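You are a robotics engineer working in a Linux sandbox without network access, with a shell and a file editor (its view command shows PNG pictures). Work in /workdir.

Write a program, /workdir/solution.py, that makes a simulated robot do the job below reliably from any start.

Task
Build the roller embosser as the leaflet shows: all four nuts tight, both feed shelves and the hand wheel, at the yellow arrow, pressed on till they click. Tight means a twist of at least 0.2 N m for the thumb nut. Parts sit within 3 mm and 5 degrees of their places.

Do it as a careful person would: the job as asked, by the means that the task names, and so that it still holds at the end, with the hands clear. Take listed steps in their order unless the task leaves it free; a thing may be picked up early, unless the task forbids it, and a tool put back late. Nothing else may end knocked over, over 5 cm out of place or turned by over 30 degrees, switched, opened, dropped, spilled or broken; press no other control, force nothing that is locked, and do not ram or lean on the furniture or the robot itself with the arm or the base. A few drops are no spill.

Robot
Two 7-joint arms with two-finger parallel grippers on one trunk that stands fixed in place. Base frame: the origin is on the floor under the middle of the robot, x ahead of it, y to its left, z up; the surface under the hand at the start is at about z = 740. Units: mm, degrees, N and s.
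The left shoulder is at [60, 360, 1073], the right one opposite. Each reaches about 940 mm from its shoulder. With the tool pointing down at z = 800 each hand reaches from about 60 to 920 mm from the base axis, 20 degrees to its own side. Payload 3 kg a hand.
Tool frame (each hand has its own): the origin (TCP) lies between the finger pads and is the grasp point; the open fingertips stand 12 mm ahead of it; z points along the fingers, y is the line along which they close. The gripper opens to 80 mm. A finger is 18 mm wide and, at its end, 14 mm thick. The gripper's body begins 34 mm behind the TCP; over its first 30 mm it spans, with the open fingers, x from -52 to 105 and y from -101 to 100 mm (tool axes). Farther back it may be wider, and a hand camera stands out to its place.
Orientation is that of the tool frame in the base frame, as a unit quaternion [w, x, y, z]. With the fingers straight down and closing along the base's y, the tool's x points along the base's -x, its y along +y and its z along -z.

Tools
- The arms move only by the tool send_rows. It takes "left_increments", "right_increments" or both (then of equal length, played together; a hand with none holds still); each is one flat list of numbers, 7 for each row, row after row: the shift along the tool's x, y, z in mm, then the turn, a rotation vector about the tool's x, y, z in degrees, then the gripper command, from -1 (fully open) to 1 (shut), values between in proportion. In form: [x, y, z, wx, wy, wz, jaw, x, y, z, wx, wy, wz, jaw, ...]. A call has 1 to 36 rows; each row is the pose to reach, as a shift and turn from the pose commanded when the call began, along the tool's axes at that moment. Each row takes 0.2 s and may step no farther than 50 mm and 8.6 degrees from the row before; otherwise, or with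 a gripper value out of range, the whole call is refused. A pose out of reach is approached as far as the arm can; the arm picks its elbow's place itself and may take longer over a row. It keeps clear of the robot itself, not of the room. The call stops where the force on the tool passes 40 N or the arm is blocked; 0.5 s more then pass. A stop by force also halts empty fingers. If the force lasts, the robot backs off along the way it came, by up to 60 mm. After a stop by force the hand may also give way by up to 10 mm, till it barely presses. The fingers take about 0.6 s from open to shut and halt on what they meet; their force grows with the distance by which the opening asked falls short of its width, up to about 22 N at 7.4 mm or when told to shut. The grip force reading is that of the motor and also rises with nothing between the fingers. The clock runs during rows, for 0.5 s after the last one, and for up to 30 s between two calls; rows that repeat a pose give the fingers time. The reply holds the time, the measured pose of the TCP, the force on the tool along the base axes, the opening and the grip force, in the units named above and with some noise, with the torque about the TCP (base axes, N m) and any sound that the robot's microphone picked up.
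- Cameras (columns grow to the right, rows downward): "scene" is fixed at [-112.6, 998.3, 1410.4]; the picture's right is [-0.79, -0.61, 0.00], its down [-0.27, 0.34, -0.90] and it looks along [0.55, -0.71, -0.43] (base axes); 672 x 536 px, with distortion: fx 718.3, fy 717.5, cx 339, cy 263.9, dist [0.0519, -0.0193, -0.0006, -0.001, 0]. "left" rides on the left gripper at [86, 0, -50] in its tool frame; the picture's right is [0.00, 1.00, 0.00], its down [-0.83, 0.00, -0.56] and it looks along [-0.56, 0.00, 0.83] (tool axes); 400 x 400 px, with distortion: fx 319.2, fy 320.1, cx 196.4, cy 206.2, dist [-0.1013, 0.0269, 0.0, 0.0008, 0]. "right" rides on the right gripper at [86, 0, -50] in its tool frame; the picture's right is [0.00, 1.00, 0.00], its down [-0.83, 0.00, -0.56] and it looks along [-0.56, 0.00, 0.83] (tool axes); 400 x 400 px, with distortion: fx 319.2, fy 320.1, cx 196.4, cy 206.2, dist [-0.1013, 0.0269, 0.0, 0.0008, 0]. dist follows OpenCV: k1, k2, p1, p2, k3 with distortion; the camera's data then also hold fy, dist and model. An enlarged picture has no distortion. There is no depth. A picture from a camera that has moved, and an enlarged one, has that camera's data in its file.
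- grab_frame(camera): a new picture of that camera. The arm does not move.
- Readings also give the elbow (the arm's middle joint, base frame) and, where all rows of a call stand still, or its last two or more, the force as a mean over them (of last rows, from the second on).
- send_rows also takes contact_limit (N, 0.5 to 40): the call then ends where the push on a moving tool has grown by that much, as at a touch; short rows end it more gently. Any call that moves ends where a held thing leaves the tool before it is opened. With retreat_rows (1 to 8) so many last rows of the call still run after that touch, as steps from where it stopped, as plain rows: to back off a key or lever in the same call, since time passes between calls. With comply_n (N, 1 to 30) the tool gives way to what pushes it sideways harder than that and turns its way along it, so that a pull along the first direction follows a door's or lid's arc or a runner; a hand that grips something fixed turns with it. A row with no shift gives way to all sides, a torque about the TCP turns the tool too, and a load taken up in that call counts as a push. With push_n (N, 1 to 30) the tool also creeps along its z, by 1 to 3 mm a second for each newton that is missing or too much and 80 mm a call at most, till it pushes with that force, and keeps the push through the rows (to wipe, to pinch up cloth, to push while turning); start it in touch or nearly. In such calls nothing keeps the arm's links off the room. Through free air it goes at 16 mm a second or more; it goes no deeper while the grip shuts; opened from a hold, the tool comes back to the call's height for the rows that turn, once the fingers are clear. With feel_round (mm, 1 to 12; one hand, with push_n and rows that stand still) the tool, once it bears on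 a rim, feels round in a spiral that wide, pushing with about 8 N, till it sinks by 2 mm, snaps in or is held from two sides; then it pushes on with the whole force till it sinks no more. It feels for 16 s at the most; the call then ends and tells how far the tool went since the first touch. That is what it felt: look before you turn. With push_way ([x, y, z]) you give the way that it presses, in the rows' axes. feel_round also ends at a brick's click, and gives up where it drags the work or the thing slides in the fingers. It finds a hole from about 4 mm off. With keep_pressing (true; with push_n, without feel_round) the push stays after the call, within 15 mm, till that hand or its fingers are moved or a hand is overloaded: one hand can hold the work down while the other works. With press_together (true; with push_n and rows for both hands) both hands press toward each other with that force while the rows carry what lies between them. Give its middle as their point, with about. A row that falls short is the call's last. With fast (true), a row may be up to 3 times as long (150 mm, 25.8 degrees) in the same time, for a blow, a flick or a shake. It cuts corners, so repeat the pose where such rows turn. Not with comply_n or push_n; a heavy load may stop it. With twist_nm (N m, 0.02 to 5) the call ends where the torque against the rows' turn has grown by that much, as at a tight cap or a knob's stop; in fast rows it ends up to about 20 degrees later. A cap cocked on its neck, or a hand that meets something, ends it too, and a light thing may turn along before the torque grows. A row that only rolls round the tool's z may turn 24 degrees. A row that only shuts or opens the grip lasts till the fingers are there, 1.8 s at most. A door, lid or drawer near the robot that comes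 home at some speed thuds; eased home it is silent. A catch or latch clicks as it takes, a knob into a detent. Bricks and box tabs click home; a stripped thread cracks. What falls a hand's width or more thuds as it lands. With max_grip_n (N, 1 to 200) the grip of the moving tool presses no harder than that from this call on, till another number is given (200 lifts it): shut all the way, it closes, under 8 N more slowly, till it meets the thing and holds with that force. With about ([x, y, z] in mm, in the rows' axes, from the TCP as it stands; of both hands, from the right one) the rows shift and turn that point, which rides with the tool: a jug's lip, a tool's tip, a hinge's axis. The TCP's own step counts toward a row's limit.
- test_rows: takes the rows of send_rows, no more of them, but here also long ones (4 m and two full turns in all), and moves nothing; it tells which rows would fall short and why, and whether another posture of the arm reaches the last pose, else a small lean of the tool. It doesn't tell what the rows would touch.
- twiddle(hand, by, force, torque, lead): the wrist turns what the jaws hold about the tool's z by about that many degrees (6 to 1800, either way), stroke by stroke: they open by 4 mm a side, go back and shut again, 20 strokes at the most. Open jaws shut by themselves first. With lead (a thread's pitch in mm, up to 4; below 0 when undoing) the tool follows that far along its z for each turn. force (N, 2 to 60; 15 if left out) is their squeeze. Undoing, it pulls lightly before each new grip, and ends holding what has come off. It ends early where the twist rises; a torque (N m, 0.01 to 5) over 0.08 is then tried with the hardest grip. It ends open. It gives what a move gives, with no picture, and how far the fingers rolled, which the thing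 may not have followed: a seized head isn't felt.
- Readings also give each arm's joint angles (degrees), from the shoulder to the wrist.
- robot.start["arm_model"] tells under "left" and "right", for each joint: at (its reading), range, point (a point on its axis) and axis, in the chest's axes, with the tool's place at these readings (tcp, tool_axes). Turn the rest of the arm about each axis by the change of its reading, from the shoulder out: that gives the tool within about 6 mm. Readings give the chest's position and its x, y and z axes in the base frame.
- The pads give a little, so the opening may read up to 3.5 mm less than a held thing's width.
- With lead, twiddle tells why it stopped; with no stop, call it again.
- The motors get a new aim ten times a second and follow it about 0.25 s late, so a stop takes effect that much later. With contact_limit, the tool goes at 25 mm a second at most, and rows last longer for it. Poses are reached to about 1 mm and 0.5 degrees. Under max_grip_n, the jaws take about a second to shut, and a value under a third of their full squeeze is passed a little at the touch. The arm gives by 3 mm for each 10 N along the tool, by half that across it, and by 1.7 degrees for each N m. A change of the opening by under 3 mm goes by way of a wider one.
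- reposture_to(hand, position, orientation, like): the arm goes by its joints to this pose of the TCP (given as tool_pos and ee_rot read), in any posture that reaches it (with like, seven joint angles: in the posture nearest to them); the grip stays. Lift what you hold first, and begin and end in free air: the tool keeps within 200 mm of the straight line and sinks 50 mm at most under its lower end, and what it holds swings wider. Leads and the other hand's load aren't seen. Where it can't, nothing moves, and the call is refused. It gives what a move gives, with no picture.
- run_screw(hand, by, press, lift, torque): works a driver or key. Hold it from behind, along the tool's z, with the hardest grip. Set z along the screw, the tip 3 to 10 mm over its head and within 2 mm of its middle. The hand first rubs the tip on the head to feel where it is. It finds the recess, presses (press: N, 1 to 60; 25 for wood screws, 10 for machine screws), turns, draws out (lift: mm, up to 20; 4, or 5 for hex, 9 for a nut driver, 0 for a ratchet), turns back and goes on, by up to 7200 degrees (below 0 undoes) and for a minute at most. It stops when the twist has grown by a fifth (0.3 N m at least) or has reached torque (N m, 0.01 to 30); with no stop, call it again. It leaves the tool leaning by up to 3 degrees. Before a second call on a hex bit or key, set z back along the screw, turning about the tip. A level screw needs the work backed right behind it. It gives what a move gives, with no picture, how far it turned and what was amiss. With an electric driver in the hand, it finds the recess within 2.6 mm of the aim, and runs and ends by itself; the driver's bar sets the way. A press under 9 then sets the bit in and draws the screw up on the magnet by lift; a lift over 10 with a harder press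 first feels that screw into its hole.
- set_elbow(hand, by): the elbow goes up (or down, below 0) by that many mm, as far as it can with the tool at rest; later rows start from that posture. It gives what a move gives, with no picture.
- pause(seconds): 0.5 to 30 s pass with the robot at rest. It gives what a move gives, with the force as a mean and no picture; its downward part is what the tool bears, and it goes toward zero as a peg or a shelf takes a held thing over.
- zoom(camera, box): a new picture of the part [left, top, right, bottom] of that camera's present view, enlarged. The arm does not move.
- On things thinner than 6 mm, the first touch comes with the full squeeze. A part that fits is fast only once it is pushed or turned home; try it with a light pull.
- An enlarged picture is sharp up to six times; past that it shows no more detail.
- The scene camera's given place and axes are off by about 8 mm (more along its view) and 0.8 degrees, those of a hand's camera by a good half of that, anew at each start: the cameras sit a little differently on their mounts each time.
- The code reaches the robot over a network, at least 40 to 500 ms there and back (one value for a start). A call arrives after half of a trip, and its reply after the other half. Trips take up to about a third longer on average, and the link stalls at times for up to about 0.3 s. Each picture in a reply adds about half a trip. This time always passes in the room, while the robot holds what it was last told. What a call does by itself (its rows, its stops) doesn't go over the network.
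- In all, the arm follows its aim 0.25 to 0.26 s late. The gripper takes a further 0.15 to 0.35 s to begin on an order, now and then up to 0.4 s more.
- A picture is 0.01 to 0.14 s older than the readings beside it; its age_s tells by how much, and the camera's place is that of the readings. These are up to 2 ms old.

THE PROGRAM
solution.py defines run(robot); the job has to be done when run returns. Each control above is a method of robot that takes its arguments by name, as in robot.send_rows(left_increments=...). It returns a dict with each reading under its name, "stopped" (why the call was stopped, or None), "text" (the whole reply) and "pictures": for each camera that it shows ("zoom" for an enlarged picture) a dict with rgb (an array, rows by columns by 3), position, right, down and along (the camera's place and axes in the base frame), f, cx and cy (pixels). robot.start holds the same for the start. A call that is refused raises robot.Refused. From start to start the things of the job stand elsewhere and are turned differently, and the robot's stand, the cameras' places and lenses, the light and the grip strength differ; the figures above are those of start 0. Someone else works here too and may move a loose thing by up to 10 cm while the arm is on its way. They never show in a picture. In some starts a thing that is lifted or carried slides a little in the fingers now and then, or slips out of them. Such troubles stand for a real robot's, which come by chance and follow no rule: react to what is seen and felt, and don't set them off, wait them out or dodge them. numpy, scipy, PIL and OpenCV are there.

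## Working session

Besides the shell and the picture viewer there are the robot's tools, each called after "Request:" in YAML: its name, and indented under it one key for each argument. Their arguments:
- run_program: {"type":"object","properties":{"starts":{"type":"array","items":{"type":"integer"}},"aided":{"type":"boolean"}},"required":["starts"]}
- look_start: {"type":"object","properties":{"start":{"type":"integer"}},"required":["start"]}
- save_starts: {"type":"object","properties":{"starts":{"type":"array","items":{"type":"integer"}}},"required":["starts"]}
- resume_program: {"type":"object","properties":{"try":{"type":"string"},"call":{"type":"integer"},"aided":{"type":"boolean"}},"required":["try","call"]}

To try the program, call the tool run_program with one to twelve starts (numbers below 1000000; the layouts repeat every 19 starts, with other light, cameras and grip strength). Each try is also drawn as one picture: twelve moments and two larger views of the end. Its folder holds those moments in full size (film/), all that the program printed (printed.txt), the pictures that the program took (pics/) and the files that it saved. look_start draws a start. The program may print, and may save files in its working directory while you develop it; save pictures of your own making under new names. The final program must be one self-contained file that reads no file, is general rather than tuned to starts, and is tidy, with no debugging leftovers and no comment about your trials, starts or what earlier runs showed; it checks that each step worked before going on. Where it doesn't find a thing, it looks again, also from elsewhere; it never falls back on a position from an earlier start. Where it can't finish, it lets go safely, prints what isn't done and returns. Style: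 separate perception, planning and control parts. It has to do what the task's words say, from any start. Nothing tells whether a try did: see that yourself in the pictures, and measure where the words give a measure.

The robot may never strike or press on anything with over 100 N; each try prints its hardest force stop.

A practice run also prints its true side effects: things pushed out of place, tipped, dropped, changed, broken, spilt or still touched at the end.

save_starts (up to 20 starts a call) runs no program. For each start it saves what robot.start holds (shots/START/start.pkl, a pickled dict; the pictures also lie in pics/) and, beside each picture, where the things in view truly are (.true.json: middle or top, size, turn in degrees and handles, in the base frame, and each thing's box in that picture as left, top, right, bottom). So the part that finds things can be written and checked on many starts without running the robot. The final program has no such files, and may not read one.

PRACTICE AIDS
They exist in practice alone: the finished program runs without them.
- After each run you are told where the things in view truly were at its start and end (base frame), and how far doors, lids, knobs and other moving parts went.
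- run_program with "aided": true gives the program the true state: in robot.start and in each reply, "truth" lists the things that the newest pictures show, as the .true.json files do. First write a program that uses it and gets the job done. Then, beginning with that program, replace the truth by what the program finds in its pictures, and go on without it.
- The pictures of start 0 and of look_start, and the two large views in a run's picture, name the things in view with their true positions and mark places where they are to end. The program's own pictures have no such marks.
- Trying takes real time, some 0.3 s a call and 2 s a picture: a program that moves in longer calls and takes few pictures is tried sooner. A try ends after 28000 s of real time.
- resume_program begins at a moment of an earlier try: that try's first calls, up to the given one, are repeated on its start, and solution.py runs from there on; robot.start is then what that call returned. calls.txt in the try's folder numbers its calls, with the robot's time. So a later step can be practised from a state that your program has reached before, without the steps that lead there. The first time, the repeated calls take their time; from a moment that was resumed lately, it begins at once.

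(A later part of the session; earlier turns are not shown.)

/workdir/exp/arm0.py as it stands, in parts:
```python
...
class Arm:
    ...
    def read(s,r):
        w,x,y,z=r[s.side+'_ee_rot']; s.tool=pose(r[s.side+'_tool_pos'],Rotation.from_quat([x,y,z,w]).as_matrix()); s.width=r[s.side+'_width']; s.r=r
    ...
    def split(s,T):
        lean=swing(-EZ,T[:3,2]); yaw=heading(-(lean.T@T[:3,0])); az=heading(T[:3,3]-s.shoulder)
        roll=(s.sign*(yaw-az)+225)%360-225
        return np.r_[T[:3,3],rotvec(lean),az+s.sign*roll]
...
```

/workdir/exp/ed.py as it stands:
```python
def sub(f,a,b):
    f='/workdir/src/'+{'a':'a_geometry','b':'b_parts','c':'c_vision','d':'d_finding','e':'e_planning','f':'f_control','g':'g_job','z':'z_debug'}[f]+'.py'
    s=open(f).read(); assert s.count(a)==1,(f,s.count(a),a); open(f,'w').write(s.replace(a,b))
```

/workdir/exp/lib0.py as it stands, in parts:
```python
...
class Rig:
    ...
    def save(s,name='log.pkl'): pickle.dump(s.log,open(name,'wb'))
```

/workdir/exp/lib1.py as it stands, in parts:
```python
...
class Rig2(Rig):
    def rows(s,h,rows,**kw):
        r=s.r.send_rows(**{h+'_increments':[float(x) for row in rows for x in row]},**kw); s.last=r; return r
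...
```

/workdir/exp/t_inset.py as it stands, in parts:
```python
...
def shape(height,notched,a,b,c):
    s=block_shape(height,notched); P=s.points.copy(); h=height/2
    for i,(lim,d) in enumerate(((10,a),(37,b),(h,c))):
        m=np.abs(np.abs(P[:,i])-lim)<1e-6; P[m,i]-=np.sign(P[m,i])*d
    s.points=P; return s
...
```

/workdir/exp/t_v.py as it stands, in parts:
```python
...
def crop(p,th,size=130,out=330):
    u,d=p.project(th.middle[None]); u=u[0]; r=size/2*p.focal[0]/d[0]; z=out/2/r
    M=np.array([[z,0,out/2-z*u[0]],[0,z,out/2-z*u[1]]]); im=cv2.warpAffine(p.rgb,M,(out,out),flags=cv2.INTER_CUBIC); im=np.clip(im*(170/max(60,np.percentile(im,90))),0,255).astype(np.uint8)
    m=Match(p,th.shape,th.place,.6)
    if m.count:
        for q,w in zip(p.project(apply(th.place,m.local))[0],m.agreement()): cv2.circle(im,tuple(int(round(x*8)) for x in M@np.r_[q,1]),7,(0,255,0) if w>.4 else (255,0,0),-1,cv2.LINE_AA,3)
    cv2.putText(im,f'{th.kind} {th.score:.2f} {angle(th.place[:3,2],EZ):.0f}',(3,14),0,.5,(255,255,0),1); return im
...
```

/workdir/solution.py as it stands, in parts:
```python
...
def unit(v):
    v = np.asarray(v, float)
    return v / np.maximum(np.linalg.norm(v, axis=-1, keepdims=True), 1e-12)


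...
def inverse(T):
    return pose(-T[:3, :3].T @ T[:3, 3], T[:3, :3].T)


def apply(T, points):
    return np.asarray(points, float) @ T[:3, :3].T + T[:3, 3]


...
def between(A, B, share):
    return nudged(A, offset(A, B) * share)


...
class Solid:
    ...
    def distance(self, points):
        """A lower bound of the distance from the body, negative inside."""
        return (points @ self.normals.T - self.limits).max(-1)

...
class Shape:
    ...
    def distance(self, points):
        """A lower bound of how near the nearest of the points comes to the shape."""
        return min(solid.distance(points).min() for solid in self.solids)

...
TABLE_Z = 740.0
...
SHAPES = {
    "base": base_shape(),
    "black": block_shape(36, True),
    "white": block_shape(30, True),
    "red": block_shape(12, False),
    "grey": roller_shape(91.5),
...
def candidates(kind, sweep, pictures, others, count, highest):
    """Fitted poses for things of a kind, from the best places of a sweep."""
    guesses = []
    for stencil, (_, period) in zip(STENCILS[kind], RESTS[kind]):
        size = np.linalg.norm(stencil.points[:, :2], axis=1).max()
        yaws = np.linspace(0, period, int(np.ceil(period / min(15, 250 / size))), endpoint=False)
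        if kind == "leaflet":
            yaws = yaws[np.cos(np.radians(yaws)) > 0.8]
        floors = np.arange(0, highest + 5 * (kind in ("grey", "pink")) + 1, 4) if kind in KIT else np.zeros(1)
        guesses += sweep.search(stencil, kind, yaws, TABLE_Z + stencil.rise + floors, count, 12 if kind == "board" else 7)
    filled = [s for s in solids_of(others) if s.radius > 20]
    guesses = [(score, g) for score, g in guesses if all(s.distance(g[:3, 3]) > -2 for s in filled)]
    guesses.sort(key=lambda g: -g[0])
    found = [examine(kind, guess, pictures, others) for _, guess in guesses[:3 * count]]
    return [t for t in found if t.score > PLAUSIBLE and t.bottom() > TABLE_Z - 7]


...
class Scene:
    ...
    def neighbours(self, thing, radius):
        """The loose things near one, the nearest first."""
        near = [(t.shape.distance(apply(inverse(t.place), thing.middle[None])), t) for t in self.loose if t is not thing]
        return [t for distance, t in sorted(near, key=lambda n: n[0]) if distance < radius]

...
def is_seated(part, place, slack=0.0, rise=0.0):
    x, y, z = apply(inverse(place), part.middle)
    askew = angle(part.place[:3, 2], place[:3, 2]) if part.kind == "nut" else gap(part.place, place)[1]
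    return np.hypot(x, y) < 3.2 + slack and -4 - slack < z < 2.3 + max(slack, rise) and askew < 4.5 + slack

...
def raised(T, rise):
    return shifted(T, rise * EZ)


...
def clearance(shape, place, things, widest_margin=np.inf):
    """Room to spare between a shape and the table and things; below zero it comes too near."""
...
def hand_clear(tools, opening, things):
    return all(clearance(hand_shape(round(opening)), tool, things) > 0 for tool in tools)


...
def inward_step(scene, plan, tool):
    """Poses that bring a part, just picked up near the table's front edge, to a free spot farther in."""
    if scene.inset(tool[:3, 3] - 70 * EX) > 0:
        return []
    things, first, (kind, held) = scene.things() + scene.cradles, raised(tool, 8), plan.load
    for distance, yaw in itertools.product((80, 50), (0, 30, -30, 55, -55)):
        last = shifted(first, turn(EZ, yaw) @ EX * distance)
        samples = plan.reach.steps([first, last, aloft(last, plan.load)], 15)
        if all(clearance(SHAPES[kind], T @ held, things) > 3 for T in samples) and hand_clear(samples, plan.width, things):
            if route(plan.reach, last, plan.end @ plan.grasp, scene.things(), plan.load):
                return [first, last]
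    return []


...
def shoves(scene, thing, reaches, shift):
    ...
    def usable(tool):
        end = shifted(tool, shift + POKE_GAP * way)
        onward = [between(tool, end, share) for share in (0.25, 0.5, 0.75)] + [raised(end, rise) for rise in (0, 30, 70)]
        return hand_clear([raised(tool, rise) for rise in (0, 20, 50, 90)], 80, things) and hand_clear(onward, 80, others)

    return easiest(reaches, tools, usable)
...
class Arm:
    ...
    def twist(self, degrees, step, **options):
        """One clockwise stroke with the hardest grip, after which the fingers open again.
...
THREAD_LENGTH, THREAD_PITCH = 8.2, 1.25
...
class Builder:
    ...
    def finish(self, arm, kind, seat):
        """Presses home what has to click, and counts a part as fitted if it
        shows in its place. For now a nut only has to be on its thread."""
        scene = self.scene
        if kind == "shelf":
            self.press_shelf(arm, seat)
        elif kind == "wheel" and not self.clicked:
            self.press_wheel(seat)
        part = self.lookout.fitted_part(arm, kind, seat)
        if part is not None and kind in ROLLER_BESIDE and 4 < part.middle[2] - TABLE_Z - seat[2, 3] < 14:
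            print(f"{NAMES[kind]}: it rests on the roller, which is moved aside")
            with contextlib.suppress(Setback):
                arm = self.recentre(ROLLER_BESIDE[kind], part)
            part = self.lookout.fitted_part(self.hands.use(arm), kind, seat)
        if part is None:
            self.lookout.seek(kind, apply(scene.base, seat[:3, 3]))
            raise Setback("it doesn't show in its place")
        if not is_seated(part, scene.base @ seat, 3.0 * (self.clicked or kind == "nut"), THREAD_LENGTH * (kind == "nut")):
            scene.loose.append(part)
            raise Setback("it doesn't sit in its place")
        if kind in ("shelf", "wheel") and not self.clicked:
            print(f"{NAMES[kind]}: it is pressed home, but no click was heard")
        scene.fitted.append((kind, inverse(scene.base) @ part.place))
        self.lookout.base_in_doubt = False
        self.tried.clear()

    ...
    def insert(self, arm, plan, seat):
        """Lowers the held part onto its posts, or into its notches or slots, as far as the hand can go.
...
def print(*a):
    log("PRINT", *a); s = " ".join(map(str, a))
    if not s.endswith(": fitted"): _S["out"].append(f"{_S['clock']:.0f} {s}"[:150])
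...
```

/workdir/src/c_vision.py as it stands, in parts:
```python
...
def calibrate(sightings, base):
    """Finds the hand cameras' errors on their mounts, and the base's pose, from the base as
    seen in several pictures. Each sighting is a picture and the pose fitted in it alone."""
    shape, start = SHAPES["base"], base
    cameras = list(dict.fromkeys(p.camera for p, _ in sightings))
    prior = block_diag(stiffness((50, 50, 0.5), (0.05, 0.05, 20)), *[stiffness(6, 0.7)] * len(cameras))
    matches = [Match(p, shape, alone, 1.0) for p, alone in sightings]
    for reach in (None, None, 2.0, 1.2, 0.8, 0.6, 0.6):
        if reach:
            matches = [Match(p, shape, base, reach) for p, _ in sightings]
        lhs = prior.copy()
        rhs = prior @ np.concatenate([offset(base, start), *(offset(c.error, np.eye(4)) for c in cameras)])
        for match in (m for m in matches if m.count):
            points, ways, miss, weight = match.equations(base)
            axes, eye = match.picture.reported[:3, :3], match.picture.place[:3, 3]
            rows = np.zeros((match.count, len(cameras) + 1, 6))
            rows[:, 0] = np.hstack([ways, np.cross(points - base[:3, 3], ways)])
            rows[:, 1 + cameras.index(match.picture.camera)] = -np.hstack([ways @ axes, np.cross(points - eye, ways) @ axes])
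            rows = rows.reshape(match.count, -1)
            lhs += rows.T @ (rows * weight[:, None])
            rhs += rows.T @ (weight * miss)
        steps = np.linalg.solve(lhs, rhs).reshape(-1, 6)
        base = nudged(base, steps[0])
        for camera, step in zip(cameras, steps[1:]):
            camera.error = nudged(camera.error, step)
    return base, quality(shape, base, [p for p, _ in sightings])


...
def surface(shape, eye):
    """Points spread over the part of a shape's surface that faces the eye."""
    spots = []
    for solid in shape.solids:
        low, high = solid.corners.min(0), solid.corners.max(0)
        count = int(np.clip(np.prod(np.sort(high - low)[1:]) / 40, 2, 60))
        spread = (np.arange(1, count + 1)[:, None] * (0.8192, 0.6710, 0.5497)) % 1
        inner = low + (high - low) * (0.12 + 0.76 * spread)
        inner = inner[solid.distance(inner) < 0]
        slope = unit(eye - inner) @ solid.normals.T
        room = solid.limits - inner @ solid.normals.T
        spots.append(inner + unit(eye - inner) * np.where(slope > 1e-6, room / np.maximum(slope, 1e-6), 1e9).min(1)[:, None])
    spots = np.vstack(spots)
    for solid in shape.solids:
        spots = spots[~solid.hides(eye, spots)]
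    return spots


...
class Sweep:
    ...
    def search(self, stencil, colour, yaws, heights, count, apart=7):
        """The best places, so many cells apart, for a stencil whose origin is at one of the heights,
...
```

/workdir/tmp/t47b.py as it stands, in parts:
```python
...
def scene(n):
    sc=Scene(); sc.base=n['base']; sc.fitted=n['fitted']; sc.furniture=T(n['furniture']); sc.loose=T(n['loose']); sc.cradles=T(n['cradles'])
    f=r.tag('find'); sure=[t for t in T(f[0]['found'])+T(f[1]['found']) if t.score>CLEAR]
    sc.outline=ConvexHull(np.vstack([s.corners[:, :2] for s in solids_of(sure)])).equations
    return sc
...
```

```bash
cd /workdir && python - <<'E'
import sys; sys.path.insert(0,'exp')
from ed import sub
sub('a','import contextlib\n','''"""Builds the roller embosser in the order of its leaflet.

The hand cameras are calibrated on the embosser's base, and every part is found by fitting
its edges to the pictures. One arm at a time takes a part, lines it up by sight, lowers it by
feel and looks whether it sits. The shelves and the hand wheel are pressed till they click,
and each nut is turned down and then proved against a twist.

The parts of the file: geometry, the kit's measures, perception, planning, control, the job.
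"""

import contextlib
''')
sub('d','# Scores from which','''# ======================================================================
# Perception: recognising the things, and keeping track of the scene
# ======================================================================

# Scores from which''')
E
cat > mk.sh <<'E'
#!/bin/sh
cat "$@" | sed 's/^from .* # module$//' > /workdir/solution.py
E
./mk.sh src/[a-g]_*.py; python -m pyflakes solution.py; python -m pycodestyle --max-line-length=126 solution.py 2>&1 | head; awk 'length>120' solution.py | wc -l; awk 'length>120 {print FILENAME":"FNR": "length}' src/[a-g]_*.py; wc solution.py
python - <<'E'
import ast,re
s=open('/workdir/solution.py').read(); t=ast.parse(s)
names=[n.name for n in ast.walk(t) if isinstance(n,(ast.FunctionDef,ast.ClassDef))]+re.findall(r'^([A-Z_]+) =',s,re.M)
print([n for n in set(names) if len(re.findall(r'\b'+n+r'\b',s))<2])
print(re.findall(r'.*(?:open\(|pickle|truth|debug|trial).*',s))
E
cd tmp && python -c "
import sys,time; sys.path.insert(0,'..'); t=time.time(); import solution; print(time.time()-t)"
```

```text
python3.13: No module named pycodestyle
8
src/c_vision.py:253: 125
src/c_vision.py:294: 125
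src/d_finding.py:129: 122
src/d_finding.py:285: 121
src/e_planning.py:428: 123
src/e_planning.py:494: 121
src/e_planning.py:495: 122
src/g_job.py:468: 122
  2572  14862 120398 solution.py
[]
['        trials = list(itertools.product(yaws, heights))', '        for n, (yaw, z) in enumerate(trials):', '            yaw, z = trials[which[i, j]]']
0.6554937362670898
python3.13: No module named pyflakes
```

```bash
cd /workdir && python - <<'E'
import sys; sys.path.insert(0,'exp')
from ed import sub
sub('c','''            rows[:, 1 + cameras.index(match.picture.camera)] = -np.hstack([ways @ axes, np.cross(points - eye, ways) @ axes])
''','''            column = 1 + cameras.index(match.picture.camera)
            rows[:, column] = -np.hstack([ways @ axes, np.cross(points - eye, ways) @ axes])
''')
sub('c','''        spots.append(inner + unit(eye - inner) * np.where(slope > 1e-6, room / np.maximum(slope, 1e-6), 1e9).min(1)[:, None])
''','''        way_out = np.where(slope > 1e-6, room / np.maximum(slope, 1e-6), 1e9).min(1)
        spots.append(inner + unit(eye - inner) * way_out[:, None])
''')
sub('c','trials = list(','layouts = list('); sub('c','enumerate(trials)','enumerate(layouts)'); sub('c','= trials[','= layouts[')
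s=open('src/c_vision.py').read().replace('layouts','stances'); open('src/c_vision.py','w').write(s)
sub('d','''        guesses += sweep.search(stencil, kind, yaws, TABLE_Z + stencil.rise + floors, count, 12 if kind == "board" else 7)
''','''        heights = TABLE_Z + stencil.rise + floors
        guesses += sweep.search(stencil, kind, yaws, heights, count, 12 if kind == "board" else 7)
''')
sub('d','''        near = [(t.shape.distance(apply(inverse(t.place), thing.middle[None])), t) for t in self.loose if t is not thing]
''','''        others = [t for t in self.loose if t is not thing]
        near = [(t.shape.distance(apply(inverse(t.place), thing.middle[None])), t) for t in others]
''')
sub('e','''        if all(clearance(SHAPES[kind], T @ held, things) > 3 for T in samples) and hand_clear(samples, plan.width, things):
''','''        part_clear = all(clearance(SHAPES[kind], T @ held, things) > 3 for T in samples)
        if part_clear and hand_clear(samples, plan.width, things):
''')
sub('e','''        onward = [between(tool, end, share) for share in (0.25, 0.5, 0.75)] + [raised(end, rise) for rise in (0, 30, 70)]
        return hand_clear([raised(tool, rise) for rise in (0, 20, 50, 90)], 80, things) and hand_clear(onward, 80, others)
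''','''        descent = [raised(tool, rise) for rise in (0, 20, 50, 90)]
        onward = [between(tool, end, share) for share in (0.25, 0.5, 0.75)]
        onward += [raised(end, rise) for rise in (0, 30, 70)]
        return hand_clear(descent, 80, things) and hand_clear(onward, 80, others)
''')
sub('g','''        if not is_seated(part, scene.base @ seat, 3.0 * (self.clicked or kind == "nut"), THREAD_LENGTH * (kind == "nut")):
''','''        slack, rise = (3.0, THREAD_LENGTH) if kind == "nut" else (3.0 * self.clicked, 0.0)
        if not is_seated(part, scene.base @ seat, slack, rise):
''')
E
./mk.sh src/[a-g]_*.py; awk 'length>120' solution.py | wc -l
cat > tmp/lint.py <<'E'
import symtable,builtins,sys,re
sys.path.insert(0,'/workdir'); import solution
s=open('/workdir/solution.py').read()
def walk(t):
    for y in t.get_symbols():
        if y.is_global() and y.is_referenced() and not hasattr(solution,y.get_name()) and not hasattr(builtins,y.get_name()): print('undefined',y.get_name(),t.get_name())
        if t.get_type()=='function' and y.is_local() and not y.is_referenced() and y.get_name() not in('_','self','.0') and not any(y.get_name() in [z.get_name() for z in c.get_symbols()] for c in t.get_children()): print('unused',y.get_name(),t.get_name())
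    for c in t.get_children(): walk(c)
walk(symtable.symtable(s,'s','exec'))
print('triple blanks',len(re.findall(r'\n\n\n\n',s)), 'headers', [m.count('\n') for m in re.findall(r'\n+(?=# =+\n# \w)',s)])
E
python tmp/lint.py; cp -r src tmp/src_032; cp solution.py tmp/final_032.py; df -h /workdir | tail -1
```

```text
0
undefined x top
undefined y top
undefined kind top
undefined ways top
undefined up top
unused centre prism
unused radius prism
unused a base_shape
unused b base_shape
unused x block_shape
unused tool __init__
undefined self top
unused point blinds_near
unused pictures candidates
unused filled candidates
unused highest find
unused mistakes find
unused sweep find
unused counts find
unused prior sight_base
unused sweep sight_base
unused without things
unused taken free_seats
unused thing neighbours
unused radius neighbours
unused picture nut_shift
unused axis along
unused centre along
unused tool can_leave
unused yaws fittings
unused can_be_righted stagings
unused gone helps
unused leeway slides
unused end usable
unused tools easiest
unused place nut_grips
unused place roller_grips
unused tool lambda
triple blanks 0 headers [2, 3, 3, 3, 3, 3, 3]
/dev/vda        252G  1.8G   80G   3% /
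```

Request:
run_program:
  starts: [76,77,78,79,80,81,82,83,84]
  aided: false

```text
start 76: the program ran to its end; ended at 2774 s after 1205 calls; force stops 0; side effects: none; picture: runs/032_start76/film.png
truly, at the start (base frame, mm): embosser base middle [580.0, -56.0, 800.0], turned -95.0 degrees; black foot block middle [695.0, 396.0, 758.0], turned 147.0 degrees; white bearing block middle [677.0, 197.0, 763.0], turned 25.0 degrees; red pressure block middle [816.0, 287.0, 746.0], turned 2.0 degrees; black foot block middle [610.0, 154.0, 766.0], turned -28.0 degrees; white bearing block middle [611.0, 430.0, 755.0], turned -155.0 degrees; red pressure block middle [622.0, 318.0, 754.0], turned 107.0 degrees; grey rubber roller middle [465.0, -317.0, 767.0], turned -177.0 degrees; pink star roller middle [530.0, -325.0, 767.0], turned -177.0 degrees; bridge plate middle [706.0, -335.0, 762.0], turned 84.0 degrees; cream feed shelf middle [464.0, 359.0, 777.0], turned 142.0 degrees; cream feed shelf middle [430.0, 88.0, 777.0], turned -66.0 degrees; thumb nut middle [748.0, 115.0, 751.0], turned -107.0 degrees; thumb nut middle [747.0, 28.0, 748.0], turned 144.0 degrees; thumb nut middle [621.0, 77.0, 752.0], turned 116.0 degrees; thumb nut middle [522.0, 107.0, 756.0], turned 19.0 degrees
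truly, at the end (base frame, mm): embosser base middle [579.0, -55.0, 800.0], turned -96.0 degrees; black foot block middle [588.0, 25.0, 776.0], turned -96.0 degrees; white bearing block middle [587.0, 24.0, 809.0], turned 84.0 degrees; red pressure block middle [587.0, 25.0, 830.0], turned 84.0 degrees; black foot block middle [570.0, -135.0, 776.0], turned 84.0 degrees; white bearing block middle [570.0, -135.0, 809.0], turned -96.0 degrees; red pressure block middle [571.0, -135.0, 830.0], turned 84.0 degrees; grey rubber roller middle [579.0, -56.0, 788.0], turned 174.0 degrees; pink star roller middle [577.0, -65.0, 819.0], turned 174.0 degrees; bridge plate middle [578.0, -55.0, 850.0], turned 84.0 degrees; cream feed shelf middle [622.0, -60.0, 783.0], turned 84.0 degrees; cream feed shelf middle [536.0, -51.0, 783.0], turned 84.0 degrees; thumb nut middle [613.0, 21.0, 852.0], turned 8.0 degrees; thumb nut middle [596.0, -138.0, 852.0], turned 78.0 degrees; thumb nut middle [562.0, 27.0, 852.0], turned 15.0 degrees; thumb nut middle [544.0, -132.0, 852.0], turned -37.0 degrees
black foot block: fitted
black foot block: fitted
grey roller: fitted
white bearing block: it has been moved
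white bearing block: fitted
white bearing block: fitted
pink roller: fitted
feed shelf: fitted
feed shelf: fitted
red pressure block: fitted
red pressure block: fitted
bridge plate: fitted
thumb nut: fitted
thumb nut: fitted
thumb nut: setting it down elsewhere for a better grip
thumb nut: fitted
thumb nut: setting it down elsewhere for a better grip
thumb nut: setting it down elsewhere for a better grip
thumb nut: fitted
thumb nut: it isn't tight yet
hand wheel: fitted
The embosser is built.

start 77: the program ran to its end; ended at 2442 s after 1061 calls; force stops 0; side effects: none; picture: runs/032_start77/film.png
truly, at the start (base frame, mm): embosser base middle [536.0, 10.0, 800.0], turned -89.0 degrees; black foot block middle [683.0, 375.0, 766.0], turned -173.0 degrees; white bearing block middle [602.0, 442.0, 755.0], turned -127.0 degrees; red pressure block middle [379.0, 444.0, 746.0], turned -144.0 degrees; black foot block middle [681.0, -52.0, 758.0], turned 177.0 degrees; white bearing block middle [755.0, 250.0, 755.0], turned 120.0 degrees; red pressure block middle [517.0, 375.0, 754.0], turned -141.0 degrees; grey rubber roller middle [409.0, -263.0, 767.0], turned -180.0 degrees; pink star roller middle [474.0, -274.0, 767.0], turned -180.0 degrees; bridge plate middle [705.0, -337.0, 760.0], turned -92.0 degrees; cream feed shelf middle [364.0, 346.0, 773.0], turned 83.0 degrees; cream feed shelf middle [394.0, -52.0, 773.0], turned -120.0 degrees; thumb nut middle [668.0, 292.0, 756.0], turned 120.0 degrees; thumb nut middle [615.0, 190.0, 756.0], turned 79.0 degrees; thumb nut middle [539.0, 295.0, 756.0], turned -90.0 degrees; thumb nut middle [498.0, 147.0, 756.0], turned -76.0 degrees
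truly, at the end (base frame, mm): embosser base middle [532.0, 10.0, 800.0], turned -89.0 degrees; black foot block middle [530.0, 90.0, 776.0], turned -89.0 degrees; white bearing block middle [530.0, 90.0, 809.0], turned -89.0 degrees; red pressure block middle [531.0, 90.0, 830.0], turned -89.0 degrees; white bearing block middle [533.0, -71.0, 809.0], turned 91.0 degrees; red pressure block middle [534.0, -71.0, 830.0], turned -89.0 degrees; grey rubber roller middle [532.0, 9.0, 788.0], turned -179.0 degrees; pink star roller middle [532.0, 0.0, 819.0], turned -179.0 degrees; bridge plate middle [532.0, 10.0, 850.0], turned -89.0 degrees; cream feed shelf middle [575.0, 10.0, 783.0], turned 91.0 degrees; cream feed shelf middle [489.0, 9.0, 783.0], turned 91.0 degrees; thumb nut middle [556.0, 90.0, 852.0], turned 75.0 degrees; thumb nut middle [508.0, -71.0, 852.0], turned 14.0 degrees; thumb nut middle [504.0, 89.0, 852.0], turned -148.0 degrees; thumb nut middle [560.0, -70.0, 852.0], turned -126.0 degrees; black hand wheel middle [534.0, -97.0, 819.0], turned 1.0 degrees
black foot block: fitted
black foot block: fitted
grey roller: fitted
white bearing block: fitted
white bearing block: setting it down elsewhere for a better grip
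white bearing block: fitted
pink roller: fitted
feed shelf: fitted
feed shelf: fitted
red pressure block: fitted
red pressure block: fitted
bridge plate: fitted
thumb nut: fitted
thumb nut: fitted
thumb nut: fitted
thumb nut: fitted
hand wheel: fitted
The embosser is built.

start 78: the program ran to its end; ended at 2663 s after 1257 calls; force stops 1, the hardest at 40 N; side effects: none; picture: runs/032_start78/film.png
truly, at the start (base frame, mm): embosser base middle [490.0, 0.0, 800.0], turned -90.0 degrees; black foot block middle [295.0, 344.0, 758.0], turned 173.0 degrees; white bearing block middle [629.0, 307.0, 763.0], turned -18.0 degrees; red pressure block middle [648.0, 19.0, 746.0], turned -35.0 degrees; black foot block middle [363.0, 116.0, 763.0], turned 51.0 degrees; white bearing block middle [537.0, 188.0, 763.0], turned -16.0 degrees; red pressure block middle [608.0, 428.0, 746.0], turned 115.0 degrees; grey rubber roller middle [356.0, -294.0, 767.0], turned -177.0 degrees; pink star roller middle [422.0, -302.0, 767.0], turned -177.0 degrees; bridge plate middle [592.0, -236.0, 762.0], turned -93.0 degrees; cream feed shelf middle [377.0, 323.0, 781.0], turned -90.0 degrees; cream feed shelf middle [482.0, 385.0, 777.0], turned 106.0 degrees; thumb nut middle [712.0, 294.0, 748.0], turned -22.0 degrees; thumb nut middle [651.0, 160.0, 749.0], turned -114.0 degrees; thumb nut middle [610.0, 228.0, 756.0], turned -116.0 degrees; thumb nut middle [442.0, 175.0, 756.0], turned 90.0 degrees
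truly, at the end (base frame, mm): embosser base middle [480.0, -2.0, 800.0], turned -93.0 degrees; black foot block middle [476.0, -83.0, 776.0], turned -93.0 degrees; white bearing block middle [483.0, 79.0, 809.0], turned 87.0 degrees; red pressure block middle [476.0, -82.0, 830.0], turned 87.0 degrees; black foot block middle [483.0, 78.0, 776.0], turned 87.0 degrees; white bearing block middle [476.0, -83.0, 809.0], turned -93.0 degrees; red pressure block middle [483.0, 79.0, 830.0], turned 87.0 degrees; grey rubber roller middle [479.0, -3.0, 788.0], turned 177.0 degrees; pink star roller middle [480.0, -11.0, 819.0], turned 177.0 degrees; bridge plate middle [481.0, -2.0, 850.0], turned -93.0 degrees; cream feed shelf middle [523.0, -4.0, 783.0], turned -92.0 degrees; cream feed shelf middle [437.0, 0.0, 783.0], turned -93.0 degrees; thumb nut middle [458.0, 79.0, 852.0], turned -127.0 degrees; thumb nut middle [451.0, -81.0, 852.0], turned 123.0 degrees; thumb nut middle [503.0, -83.0, 852.0], turned -179.0 degrees; thumb nut middle [510.0, 77.0, 852.0], turned 70.0 degrees
black foot block: fitted
black foot block: it is not where it was seen
black foot block: setting it down elsewhere for a better grip
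black foot block: fitted
grey roller: fitted
white bearing block: fitted
white bearing block: fitted
pink roller: fitted
feed shelf: fitted
feed shelf: fitted
red pressure block: fitted
red pressure block: setting it down elsewhere for a better grip
red pressure block: fitted
bridge plate: fitted
thumb nut: fitted
thumb nut: fitted
thumb nut: fitted
thumb nut: it slipped out of the fingers
thumb nut: fitted
hand wheel: fitted
The embosser is built.

start 79: the program ran to its end; ended at 2423 s after 1077 calls; force stops 3, the hardest at 40 N; side effects: none; picture: runs/032_start79/film.png
truly, at the start (base frame, mm): embosser base middle [441.0, -209.0, 800.0], turned -90.0 degrees; black foot block middle [494.0, 184.0, 766.0], turned -90.0 degrees; white bearing block middle [301.0, -140.0, 755.0], turned -145.0 degrees; red pressure block middle [665.0, 83.0, 746.0], turned -83.0 degrees; black foot block middle [489.0, 94.0, 766.0], turned -81.0 degrees; white bearing block middle [447.0, -40.0, 763.0], turned 151.0 degrees; red pressure block middle [320.0, 128.0, 754.0], turned 121.0 degrees; grey rubber roller middle [311.0, -460.0, 767.0], turned -180.0 degrees; pink star roller middle [376.0, -471.0, 767.0], turned -180.0 degrees; bridge plate middle [550.0, -485.0, 762.0], turned 80.0 degrees; cream feed shelf middle [302.0, 261.0, 773.0], turned -30.0 degrees; cream feed shelf middle [286.0, 16.0, 781.0], turned 96.0 degrees; thumb nut middle [607.0, -144.0, 748.0], turned 112.0 degrees; thumb nut middle [580.0, -231.0, 748.0], turned 109.0 degrees; thumb nut middle [533.0, -30.0, 756.0], turned -177.0 degrees; thumb nut middle [392.0, -25.0, 756.0], turned 90.0 degrees
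truly, at the end (base frame, mm): embosser base middle [438.0, -207.0, 800.0], turned -90.0 degrees; black foot block middle [438.0, -287.0, 776.0], turned 90.0 degrees; white bearing block middle [438.0, -287.0, 809.0], turned 90.0 degrees; red pressure block middle [438.0, -287.0, 830.0], turned 90.0 degrees; white bearing block middle [437.0, -126.0, 809.0], turned 90.0 degrees; red pressure block middle [438.0, -126.0, 830.0], turned 90.0 degrees; grey rubber roller middle [438.0, -207.0, 788.0], turned 0.0 degrees; pink star roller middle [438.0, -217.0, 819.0], turned -180.0 degrees; bridge plate middle [438.0, -208.0, 850.0], turned 90.0 degrees; cream feed shelf middle [481.0, -207.0, 783.0], turned -90.0 degrees; cream feed shelf middle [395.0, -207.0, 783.0], turned 90.0 degrees; thumb nut middle [412.0, -127.0, 852.0], turned 177.0 degrees; thumb nut middle [464.0, -127.0, 852.0], turned 6.0 degrees; thumb nut middle [465.0, -287.0, 852.0], turned 147.0 degrees; thumb nut middle [413.0, -287.0, 852.0], turned 56.0 degrees; black hand wheel middle [438.0, -314.0, 819.0], turned -180.0 degrees
black foot block: fitted
black foot block: fitted
grey roller: fitted
white bearing block: fitted
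white bearing block: fitted
pink roller: fitted
feed shelf: fitted
feed shelf: fitted
red pressure block: fitted
red pressure block: fitted
bridge plate: fitted
thumb nut: fitted
thumb nut: fitted
thumb nut: fitted
thumb nut: fitted
hand wheel: fitted
The embosser is built.

start 80: the program ran to its end; ended at 2400 s after 1061 calls; force stops 0; side effects: none; picture: runs/032_start80/film.png
truly, at the start (base frame, mm): embosser base middle [490.0, -100.0, 800.0], turned -90.0 degrees; black foot block middle [722.0, 293.0, 758.0], turned -78.0 degrees; white bearing block middle [553.0, 344.0, 755.0], turned 2.0 degrees; red pressure block middle [602.0, 238.0, 754.0], turned 97.0 degrees; black foot block middle [637.0, -20.0, 758.0], turned -150.0 degrees; white bearing block middle [392.0, 54.0, 763.0], turned -23.0 degrees; red pressure block middle [460.0, 211.0, 754.0], turned -170.0 degrees; grey rubber roller middle [360.0, -364.0, 767.0], turned 177.0 degrees; pink star roller middle [425.0, -379.0, 767.0], turned 177.0 degrees; bridge plate middle [593.0, -377.0, 762.0], turned -93.0 degrees; cream feed shelf middle [384.0, 375.0, 773.0], turned -18.0 degrees; cream feed shelf middle [362.0, 156.0, 781.0], turned -85.0 degrees; thumb nut middle [689.0, 211.0, 748.0], turned -64.0 degrees; thumb nut middle [620.0, 134.0, 756.0], turned -25.0 degrees; thumb nut middle [579.0, 78.0, 756.0], turned -24.0 degrees; thumb nut middle [442.0, 75.0, 756.0], turned 90.0 degrees
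truly, at the end (base frame, mm): embosser base middle [485.0, -100.0, 800.0], turned -90.0 degrees; white bearing block middle [485.0, -19.0, 809.0], turned 90.0 degrees; red pressure block middle [486.0, -180.0, 830.0], turned -90.0 degrees; black foot block middle [486.0, -180.0, 776.0], turned 90.0 degrees; white bearing block middle [485.0, -180.0, 809.0], turned -90.0 degrees; red pressure block middle [485.0, -20.0, 830.0], turned 90.0 degrees; grey rubber roller middle [485.0, -100.0, 788.0], turned -180.0 degrees; pink star roller middle [485.0, -110.0, 819.0], turned -180.0 degrees; bridge plate middle [486.0, -99.0, 850.0], turned -90.0 degrees; cream feed shelf middle [528.0, -99.0, 783.0], turned -89.0 degrees; cream feed shelf middle [442.0, -100.0, 783.0], turned 90.0 degrees; thumb nut middle [460.0, -180.0, 852.0], turned -134.0 degrees; thumb nut middle [511.0, -19.0, 852.0], turned -91.0 degrees; thumb nut middle [459.0, -20.0, 852.0], turned -78.0 degrees; thumb nut middle [512.0, -179.0, 852.0], turned 35.0 degrees; black hand wheel middle [486.0, -207.0, 819.0], turned -180.0 degrees
black foot block: fitted
black foot block: fitted
grey roller: fitted
white bearing block: fitted
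white bearing block: fitted
pink roller: fitted
feed shelf: it has been moved
feed shelf: fitted
feed shelf: fitted
red pressure block: fitted
red pressure block: fitted
bridge plate: fitted
thumb nut: fitted
thumb nut: fitted
thumb nut: fitted
thumb nut: fitted
hand wheel: fitted
The embosser is built.

start 81: the program ran to its end; ended at 2526 s after 1267 calls; force stops 0; side effects: none; picture: runs/032_start81/film.png
truly, at the start (base frame, mm): embosser base middle [490.0, -100.0, 800.0], turned -90.0 degrees; black foot block middle [703.0, 295.0, 758.0], turned -126.0 degrees; white bearing block middle [745.0, 181.0, 755.0], turned -151.0 degrees; red pressure block middle [506.0, 334.0, 746.0], turned -134.0 degrees; black foot block middle [625.0, 13.0, 758.0], turned -96.0 degrees; white bearing block middle [361.0, -98.0, 755.0], turned -175.0 degrees; red pressure block middle [483.0, 255.0, 754.0], turned -90.0 degrees; grey rubber roller middle [362.0, -403.0, 767.0], turned -172.0 degrees; pink star roller middle [428.0, -406.0, 767.0], turned -172.0 degrees; bridge plate middle [592.0, -371.0, 762.0], turned -82.0 degrees; cream feed shelf middle [335.0, 228.0, 777.0], turned 154.0 degrees; cream feed shelf middle [342.0, 51.0, 773.0], turned 131.0 degrees; thumb nut middle [640.0, -44.0, 748.0], turned -109.0 degrees; thumb nut middle [584.0, 107.0, 756.0], turned -40.0 degrees; thumb nut middle [480.0, 90.0, 756.0], turned -103.0 degrees; thumb nut middle [444.0, 41.0, 756.0], turned 56.0 degrees
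truly, at the end (base frame, mm): embosser base middle [483.0, -99.0, 800.0], turned -93.0 degrees; black foot block middle [479.0, -179.0, 776.0], turned 87.0 degrees; white bearing block middle [479.0, -179.0, 809.0], turned 87.0 degrees; red pressure block middle [487.0, -18.0, 830.0], turned -93.0 degrees; white bearing block middle [487.0, -19.0, 809.0], turned -93.0 degrees; red pressure block middle [480.0, -179.0, 830.0], turned 87.0 degrees; grey rubber roller middle [483.0, -101.0, 788.0], turned 177.0 degrees; pink star roller middle [482.0, -109.0, 819.0], turned 177.0 degrees; bridge plate middle [484.0, -100.0, 850.0], turned -93.0 degrees; cream feed shelf middle [526.0, -101.0, 783.0], turned 87.0 degrees; cream feed shelf middle [441.0, -97.0, 783.0], turned 87.0 degrees; thumb nut middle [454.0, -178.0, 852.0], turned -81.0 degrees; thumb nut middle [461.0, -18.0, 852.0], turned -62.0 degrees; thumb nut middle [505.0, -180.0, 852.0], turned -126.0 degrees; thumb nut middle [513.0, -20.0, 852.0], turned 23.0 degrees; black hand wheel middle [477.0, -205.0, 819.0], turned 177.0 degrees
black foot block: fitted
black foot block: fitted
grey roller: fitted
white bearing block: fitted
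white bearing block: fitted
pink roller: fitted
feed shelf: fitted
feed shelf: fitted
red pressure block: fitted
red pressure block: it has been moved
red pressure block: fitted
bridge plate: fitted
thumb nut: fitted
thumb nut: fitted
thumb nut: it slipped out of the fingers
thumb nut: fitted
thumb nut: fitted
hand wheel: fitted
The embosser is built.

start 82: the program ran to its end; ended at 2394 s after 1132 calls; force stops 0; side effects: none; picture: runs/032_start82/film.png
truly, at the start (base frame, mm): embosser base middle [503.0, -58.0, 800.0], turned 15.0 degrees; black foot block middle [825.0, 251.0, 758.0], turned -167.0 degrees; white bearing block middle [690.0, 250.0, 763.0], turned -90.0 degrees; red pressure block middle [641.0, 96.0, 754.0], turned -5.0 degrees; black foot block middle [707.0, 386.0, 758.0], turned -127.0 degrees; white bearing block middle [605.0, 314.0, 763.0], turned -108.0 degrees; red pressure block middle [574.0, 444.0, 746.0], turned 28.0 degrees; grey rubber roller middle [461.0, -310.0, 767.0], turned -180.0 degrees; pink star roller middle [526.0, -321.0, 767.0], turned -180.0 degrees; bridge plate middle [756.0, -371.0, 761.0], turned -54.0 degrees; cream feed shelf middle [455.0, 277.0, 777.0], turned -177.0 degrees; cream feed shelf middle [433.0, 128.0, 777.0], turned -57.0 degrees; thumb nut middle [726.0, 130.0, 756.0], turned -171.0 degrees; thumb nut middle [695.0, 67.0, 752.0], turned 3.0 degrees; thumb nut middle [598.0, 125.0, 756.0], turned 90.0 degrees; thumb nut middle [542.0, 125.0, 756.0], turned 90.0 degrees
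truly, at the end (base frame, mm): embosser base middle [501.0, -58.0, 800.0], turned 15.0 degrees; black foot block middle [424.0, -78.0, 776.0], turned -166.0 degrees; white bearing block middle [423.0, -79.0, 809.0], turned -165.0 degrees; red pressure block middle [423.0, -78.0, 830.0], turned 14.0 degrees; black foot block middle [579.0, -38.0, 776.0], turned -166.0 degrees; white bearing block middle [579.0, -37.0, 809.0], turned -165.0 degrees; red pressure block middle [578.0, -38.0, 830.0], turned 15.0 degrees; grey rubber roller middle [502.0, -58.0, 788.0], turned 104.0 degrees; pink star roller middle [511.0, -56.0, 819.0], turned -75.0 degrees; bridge plate middle [501.0, -58.0, 850.0], turned -166.0 degrees; cream feed shelf middle [490.0, -16.0, 783.0], turned -165.0 degrees; thumb nut middle [585.0, -63.0, 852.0], turned 105.0 degrees; thumb nut middle [417.0, -53.0, 852.0], turned 17.0 degrees; thumb nut middle [572.0, -12.0, 852.0], turned 47.0 degrees; thumb nut middle [430.0, -103.0, 852.0], turned 15.0 degrees; black hand wheel middle [604.0, -31.0, 819.0], turned -75.0 degrees
black foot block: fitted
black foot block: fitted
grey roller: fitted
white bearing block: fitted
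white bearing block: fitted
pink roller: fitted
feed shelf: fitted
feed shelf: fitted
red pressure block: fitted
red pressure block: fitted
bridge plate: fitted
thumb nut: fitted
thumb nut: fitted
thumb nut: fitted
thumb nut: setting it down elsewhere for a better grip
thumb nut: setting it down elsewhere for a better grip
thumb nut: fitted
hand wheel: fitted
The embosser is built.

start 83: the program ran to its end; ended at 2311 s after 1107 calls; force stops 1, the hardest at 40 N; side effects: none; picture: runs/032_start83/film.png
truly, at the start (base frame, mm): embosser base middle [448.0, -156.0, 800.0], turned -81.0 degrees; black foot block middle [593.0, -101.0, 758.0], turned -111.0 degrees; white bearing block middle [572.0, 175.0, 763.0], turned 140.0 degrees; red pressure block middle [321.0, -85.0, 746.0], turned -15.0 degrees; black foot block middle [296.0, 120.0, 758.0], turned -13.0 degrees; white bearing block middle [695.0, 236.0, 755.0], turned -157.0 degrees; red pressure block middle [595.0, 319.0, 746.0], turned 172.0 degrees; grey rubber roller middle [361.0, -411.0, 767.0], turned 180.0 degrees; pink star roller middle [426.0, -422.0, 767.0], turned 180.0 degrees; bridge plate middle [646.0, -485.0, 762.0], turned 8.0 degrees; cream feed shelf middle [453.0, 156.0, 781.0], turned 153.0 degrees; cream feed shelf middle [387.0, 34.0, 781.0], turned 88.0 degrees; thumb nut middle [674.0, 77.0, 748.0], turned -70.0 degrees; thumb nut middle [562.0, 94.0, 756.0], turned 36.0 degrees; thumb nut middle [487.0, -5.0, 756.0], turned -152.0 degrees; thumb nut middle [455.0, 62.0, 756.0], turned -162.0 degrees
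truly, at the end (base frame, mm): embosser base middle [447.0, -155.0, 800.0], turned -82.0 degrees; black foot block middle [459.0, -234.0, 776.0], turned 99.0 degrees; white bearing block middle [435.0, -75.0, 809.0], turned 99.0 degrees; red pressure block middle [436.0, -75.0, 830.0], turned 98.0 degrees; black foot block middle [435.0, -76.0, 776.0], turned -82.0 degrees; white bearing block middle [459.0, -234.0, 809.0], turned 99.0 degrees; red pressure block middle [459.0, -234.0, 830.0], turned 99.0 degrees; grey rubber roller middle [448.0, -155.0, 788.0], turned -171.0 degrees; pink star roller middle [449.0, -165.0, 819.0], turned -172.0 degrees; bridge plate middle [448.0, -154.0, 850.0], turned 98.0 degrees; cream feed shelf middle [405.0, -161.0, 783.0], turned 98.0 degrees; cream feed shelf middle [490.0, -148.0, 783.0], turned -82.0 degrees; thumb nut middle [433.0, -238.0, 852.0], turned -134.0 degrees; thumb nut middle [461.0, -72.0, 852.0], turned -3.0 degrees; thumb nut middle [410.0, -79.0, 852.0], turned 153.0 degrees; thumb nut middle [485.0, -230.0, 852.0], turned 155.0 degrees
black foot block: fitted
black foot block: fitted
grey roller: fitted
white bearing block: fitted
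white bearing block: fitted
pink roller: fitted
feed shelf: fitted
feed shelf: fitted
red pressure block: fitted
red pressure block: setting it down elsewhere for a better grip
red pressure block: fitted
bridge plate: fitted
thumb nut: fitted
thumb nut: fitted
thumb nut: fitted
thumb nut: fitted
hand wheel: the hand met something on its way
hand wheel: fitted
The embosser is built.

start 84: the program ran to its end; ended at 2438 s after 1000 calls; force stops 0; side effects: none; picture: runs/032_start84/film.png
truly, at the start (base frame, mm): embosser base middle [585.0, 14.0, 800.0], turned -89.0 degrees; black foot block middle [595.0, 249.0, 766.0], turned 79.0 degrees; white bearing block middle [681.0, 452.0, 755.0], turned 120.0 degrees; red pressure block middle [839.0, 331.0, 746.0], turned 80.0 degrees; black foot block middle [720.0, 247.0, 766.0], turned 13.0 degrees; white bearing block middle [730.0, 29.0, 755.0], turned 49.0 degrees; red pressure block middle [815.0, 246.0, 746.0], turned 35.0 degrees; grey rubber roller middle [459.0, -311.0, 767.0], turned -174.0 degrees; pink star roller middle [525.0, -315.0, 767.0], turned -174.0 degrees; bridge plate middle [690.0, -285.0, 762.0], turned -84.0 degrees; cream feed shelf middle [447.0, 386.0, 773.0], turned 28.0 degrees; cream feed shelf middle [583.0, 347.0, 781.0], turned 171.0 degrees; thumb nut middle [698.0, 162.0, 756.0], turned 112.0 degrees; thumb nut middle [648.0, 194.0, 756.0], turned -97.0 degrees; thumb nut middle [568.0, 172.0, 756.0], turned -87.0 degrees; thumb nut middle [504.0, 204.0, 756.0], turned 150.0 degrees
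truly, at the end (base frame, mm): embosser base middle [582.0, 13.0, 800.0], turned -89.0 degrees; black foot block middle [583.0, -67.0, 776.0], turned -89.0 degrees; white bearing block middle [580.0, 94.0, 809.0], turned 91.0 degrees; red pressure block middle [584.0, -67.0, 830.0], turned -89.0 degrees; black foot block middle [580.0, 93.0, 776.0], turned 91.0 degrees; white bearing block middle [584.0, -67.0, 809.0], turned 91.0 degrees; red pressure block middle [580.0, 93.0, 830.0], turned 91.0 degrees; grey rubber roller middle [582.0, 13.0, 788.0], turned -179.0 degrees; pink star roller middle [582.0, 3.0, 819.0], turned -179.0 degrees; bridge plate middle [582.0, 14.0, 850.0], turned -89.0 degrees; cream feed shelf middle [539.0, 12.0, 783.0], turned -89.0 degrees; cream feed shelf middle [625.0, 14.0, 783.0], turned -88.0 degrees; thumb nut middle [610.0, -66.0, 852.0], turned 71.0 degrees; thumb nut middle [606.0, 94.0, 852.0], turned -110.0 degrees; thumb nut middle [558.0, -67.0, 852.0], turned -145.0 degrees; thumb nut middle [554.0, 93.0, 852.0], turned 113.0 degrees
black foot block: fitted
black foot block: fitted
grey roller: fitted
white bearing block: fitted
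white bearing block: fitted
pink roller: fitted
feed shelf: fitted
feed shelf: fitted
red pressure block: fitted
red pressure block: fitted
bridge plate: fitted
thumb nut: fitted
thumb nut: fitted
thumb nut: fitted
thumb nut: fitted
hand wheel: fitted
The embosser is built.
```

```bash
cd /workdir; ls runs/032_start76 runs/032_start76/film; grep -n "twist_nm" runs/032_start76/calls.txt | cut -c1-260 | head -8; tail -3 runs/032_start76/calls.txt | cut -c1-200; python -c "
from PIL import Image; print(Image.open('runs/032_start76/film.png').size)"
```

```text
runs/032_start76:
calls.txt
film
film.png
pics
printed.txt
solution.py

runs/032_start76/film:
00_0s.png
01_44s.png
02_121s.png
03_231s.png
04_360s.png
05_689s.png
06_850s.png
07_1191s.png
08_1496s.png
09_1862s.png
10_2563s.png
11_2774s.png
1203 2771.0 s send_rows
1204 2772.5 s reposture_to
1205 2773.5 s send_rows
(1280, 1000)
```

View /workdir/runs/032_start76/film.png

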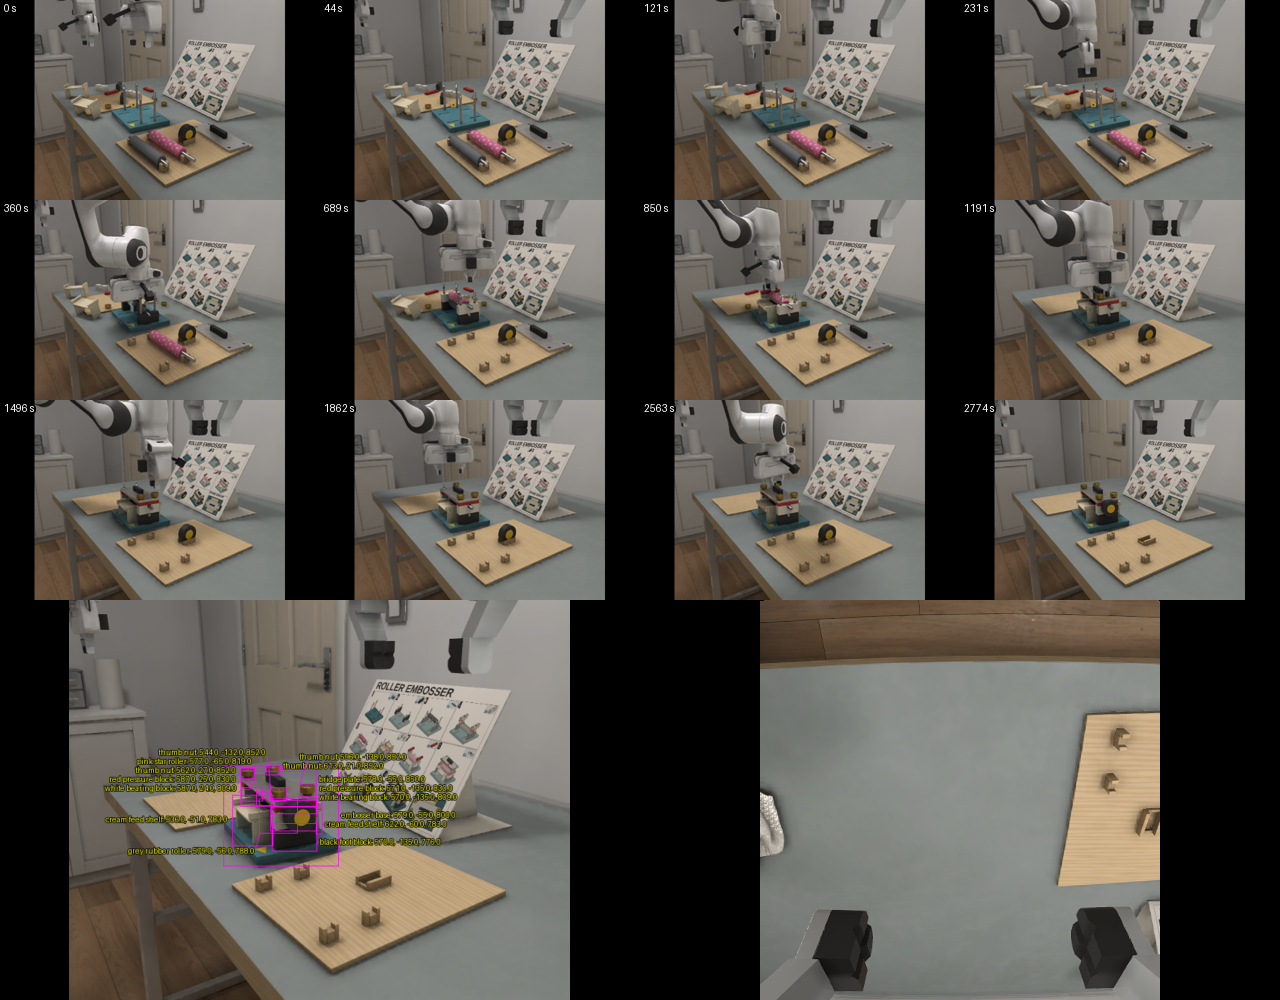

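```bash
cd /workdir && cat > tmp/ends.py <<'E'
import sys,glob
from PIL import Image,ImageDraw
D=sorted(glob.glob(f'runs/{sys.argv[1]}_*'),key=lambda d:int(d.split('start')[1])); W,H=620,300
S=Image.new('RGB',(3*W,H*((len(D)+2)//3)))
for i,d in enumerate(D):
    a=Image.open(sorted(glob.glob(d+'/film/*.png'))[-1]).convert('RGB'); w,h=a.size
    a=a.crop((int(w*.12),int(h*.25),int(w*.72),int(h*.95))).resize((320,H),Image.LANCZOS)
    p=sorted(glob.glob(d+'/pics/*.png'),key=lambda f:int(f.split('/')[-1].split('_')[0]))[-1]
    b=Image.open(p).convert('RGB').resize((300,H))
    x,y=W*(i%3),H*(i//3); S.paste(a,(x,y)); S.paste(b,(x+320,y)); ImageDraw.Draw(S).text((x+4,y+4),d[5:],fill='yellow')
S.save(f'tmp/ends_{sys.argv[1]}.png')
E
python tmp/ends.py 032; grep -c "no click" runs/032_*/printed.txt; cat tmp/dn3.py | head -30; grep -v "s send_rows$\|grab_frame$\|test_rows$\|reposture_to$" runs/032_start79/calls.txt | cut -c1-150 | awk '{$1="";$2="";print}' | sort | uniq -c | sort -rn | head
```

```text
runs/032_start76/printed.txt:0
runs/032_start77/printed.txt:0
runs/032_start78/printed.txt:0
runs/032_start79/printed.txt:0
runs/032_start80/printed.txt:0
runs/032_start81/printed.txt:0
runs/032_start82/printed.txt:0
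runs/032_start83/printed.txt:0
runs/032_start84/printed.txt:0
import re,glob,sys,numpy as np
for f in sorted(sum((glob.glob(f'runs/{p}_*/log.txt') for p in sys.argv[1:]),[])):
    nuts=[]; g=[]
    for l in open(f):
        m=re.search(r'\] (HELD|SEAT) nut.*TRUE\[([^\]]*)\] y(\S+)',l)
        if m:
            p=np.array(eval(m[2])); y=float(m[3])
            if m[1]=='HELD': nuts=[n for n in nuts if np.linalg.norm(n['p'][:2]-p[:2])>20]; nuts.append(dict(p=p,y=y,d=[]))
            elif nuts: n=min(nuts,key=lambda n:np.linalg.norm(n['p'][:2]-p[:2])); n['d'].append(int((n['y']-y+180)%360-180))
        m=re.search(r'\] X (\d+) (\w+) (\(.*?\]\))',l)
        if m:
            y,b,p=eval(m[3]); n=min(nuts,key=lambda n:np.linalg.norm(n['p'][:2]-p)); n['d'].append('%s%d'%(m[2][0],(n['y']-y+180)%360-180))
            if m[2] in 'BCD':
                try: g.append(eval(l[m.end():])[3])
                except Exception: pass
    print(f.split('/')[1],np.median(g) if g else '',' | '.join(' '.join(map(str,n['d'])) for n in nuts))
     32   s twiddle
      8   s zoom
```

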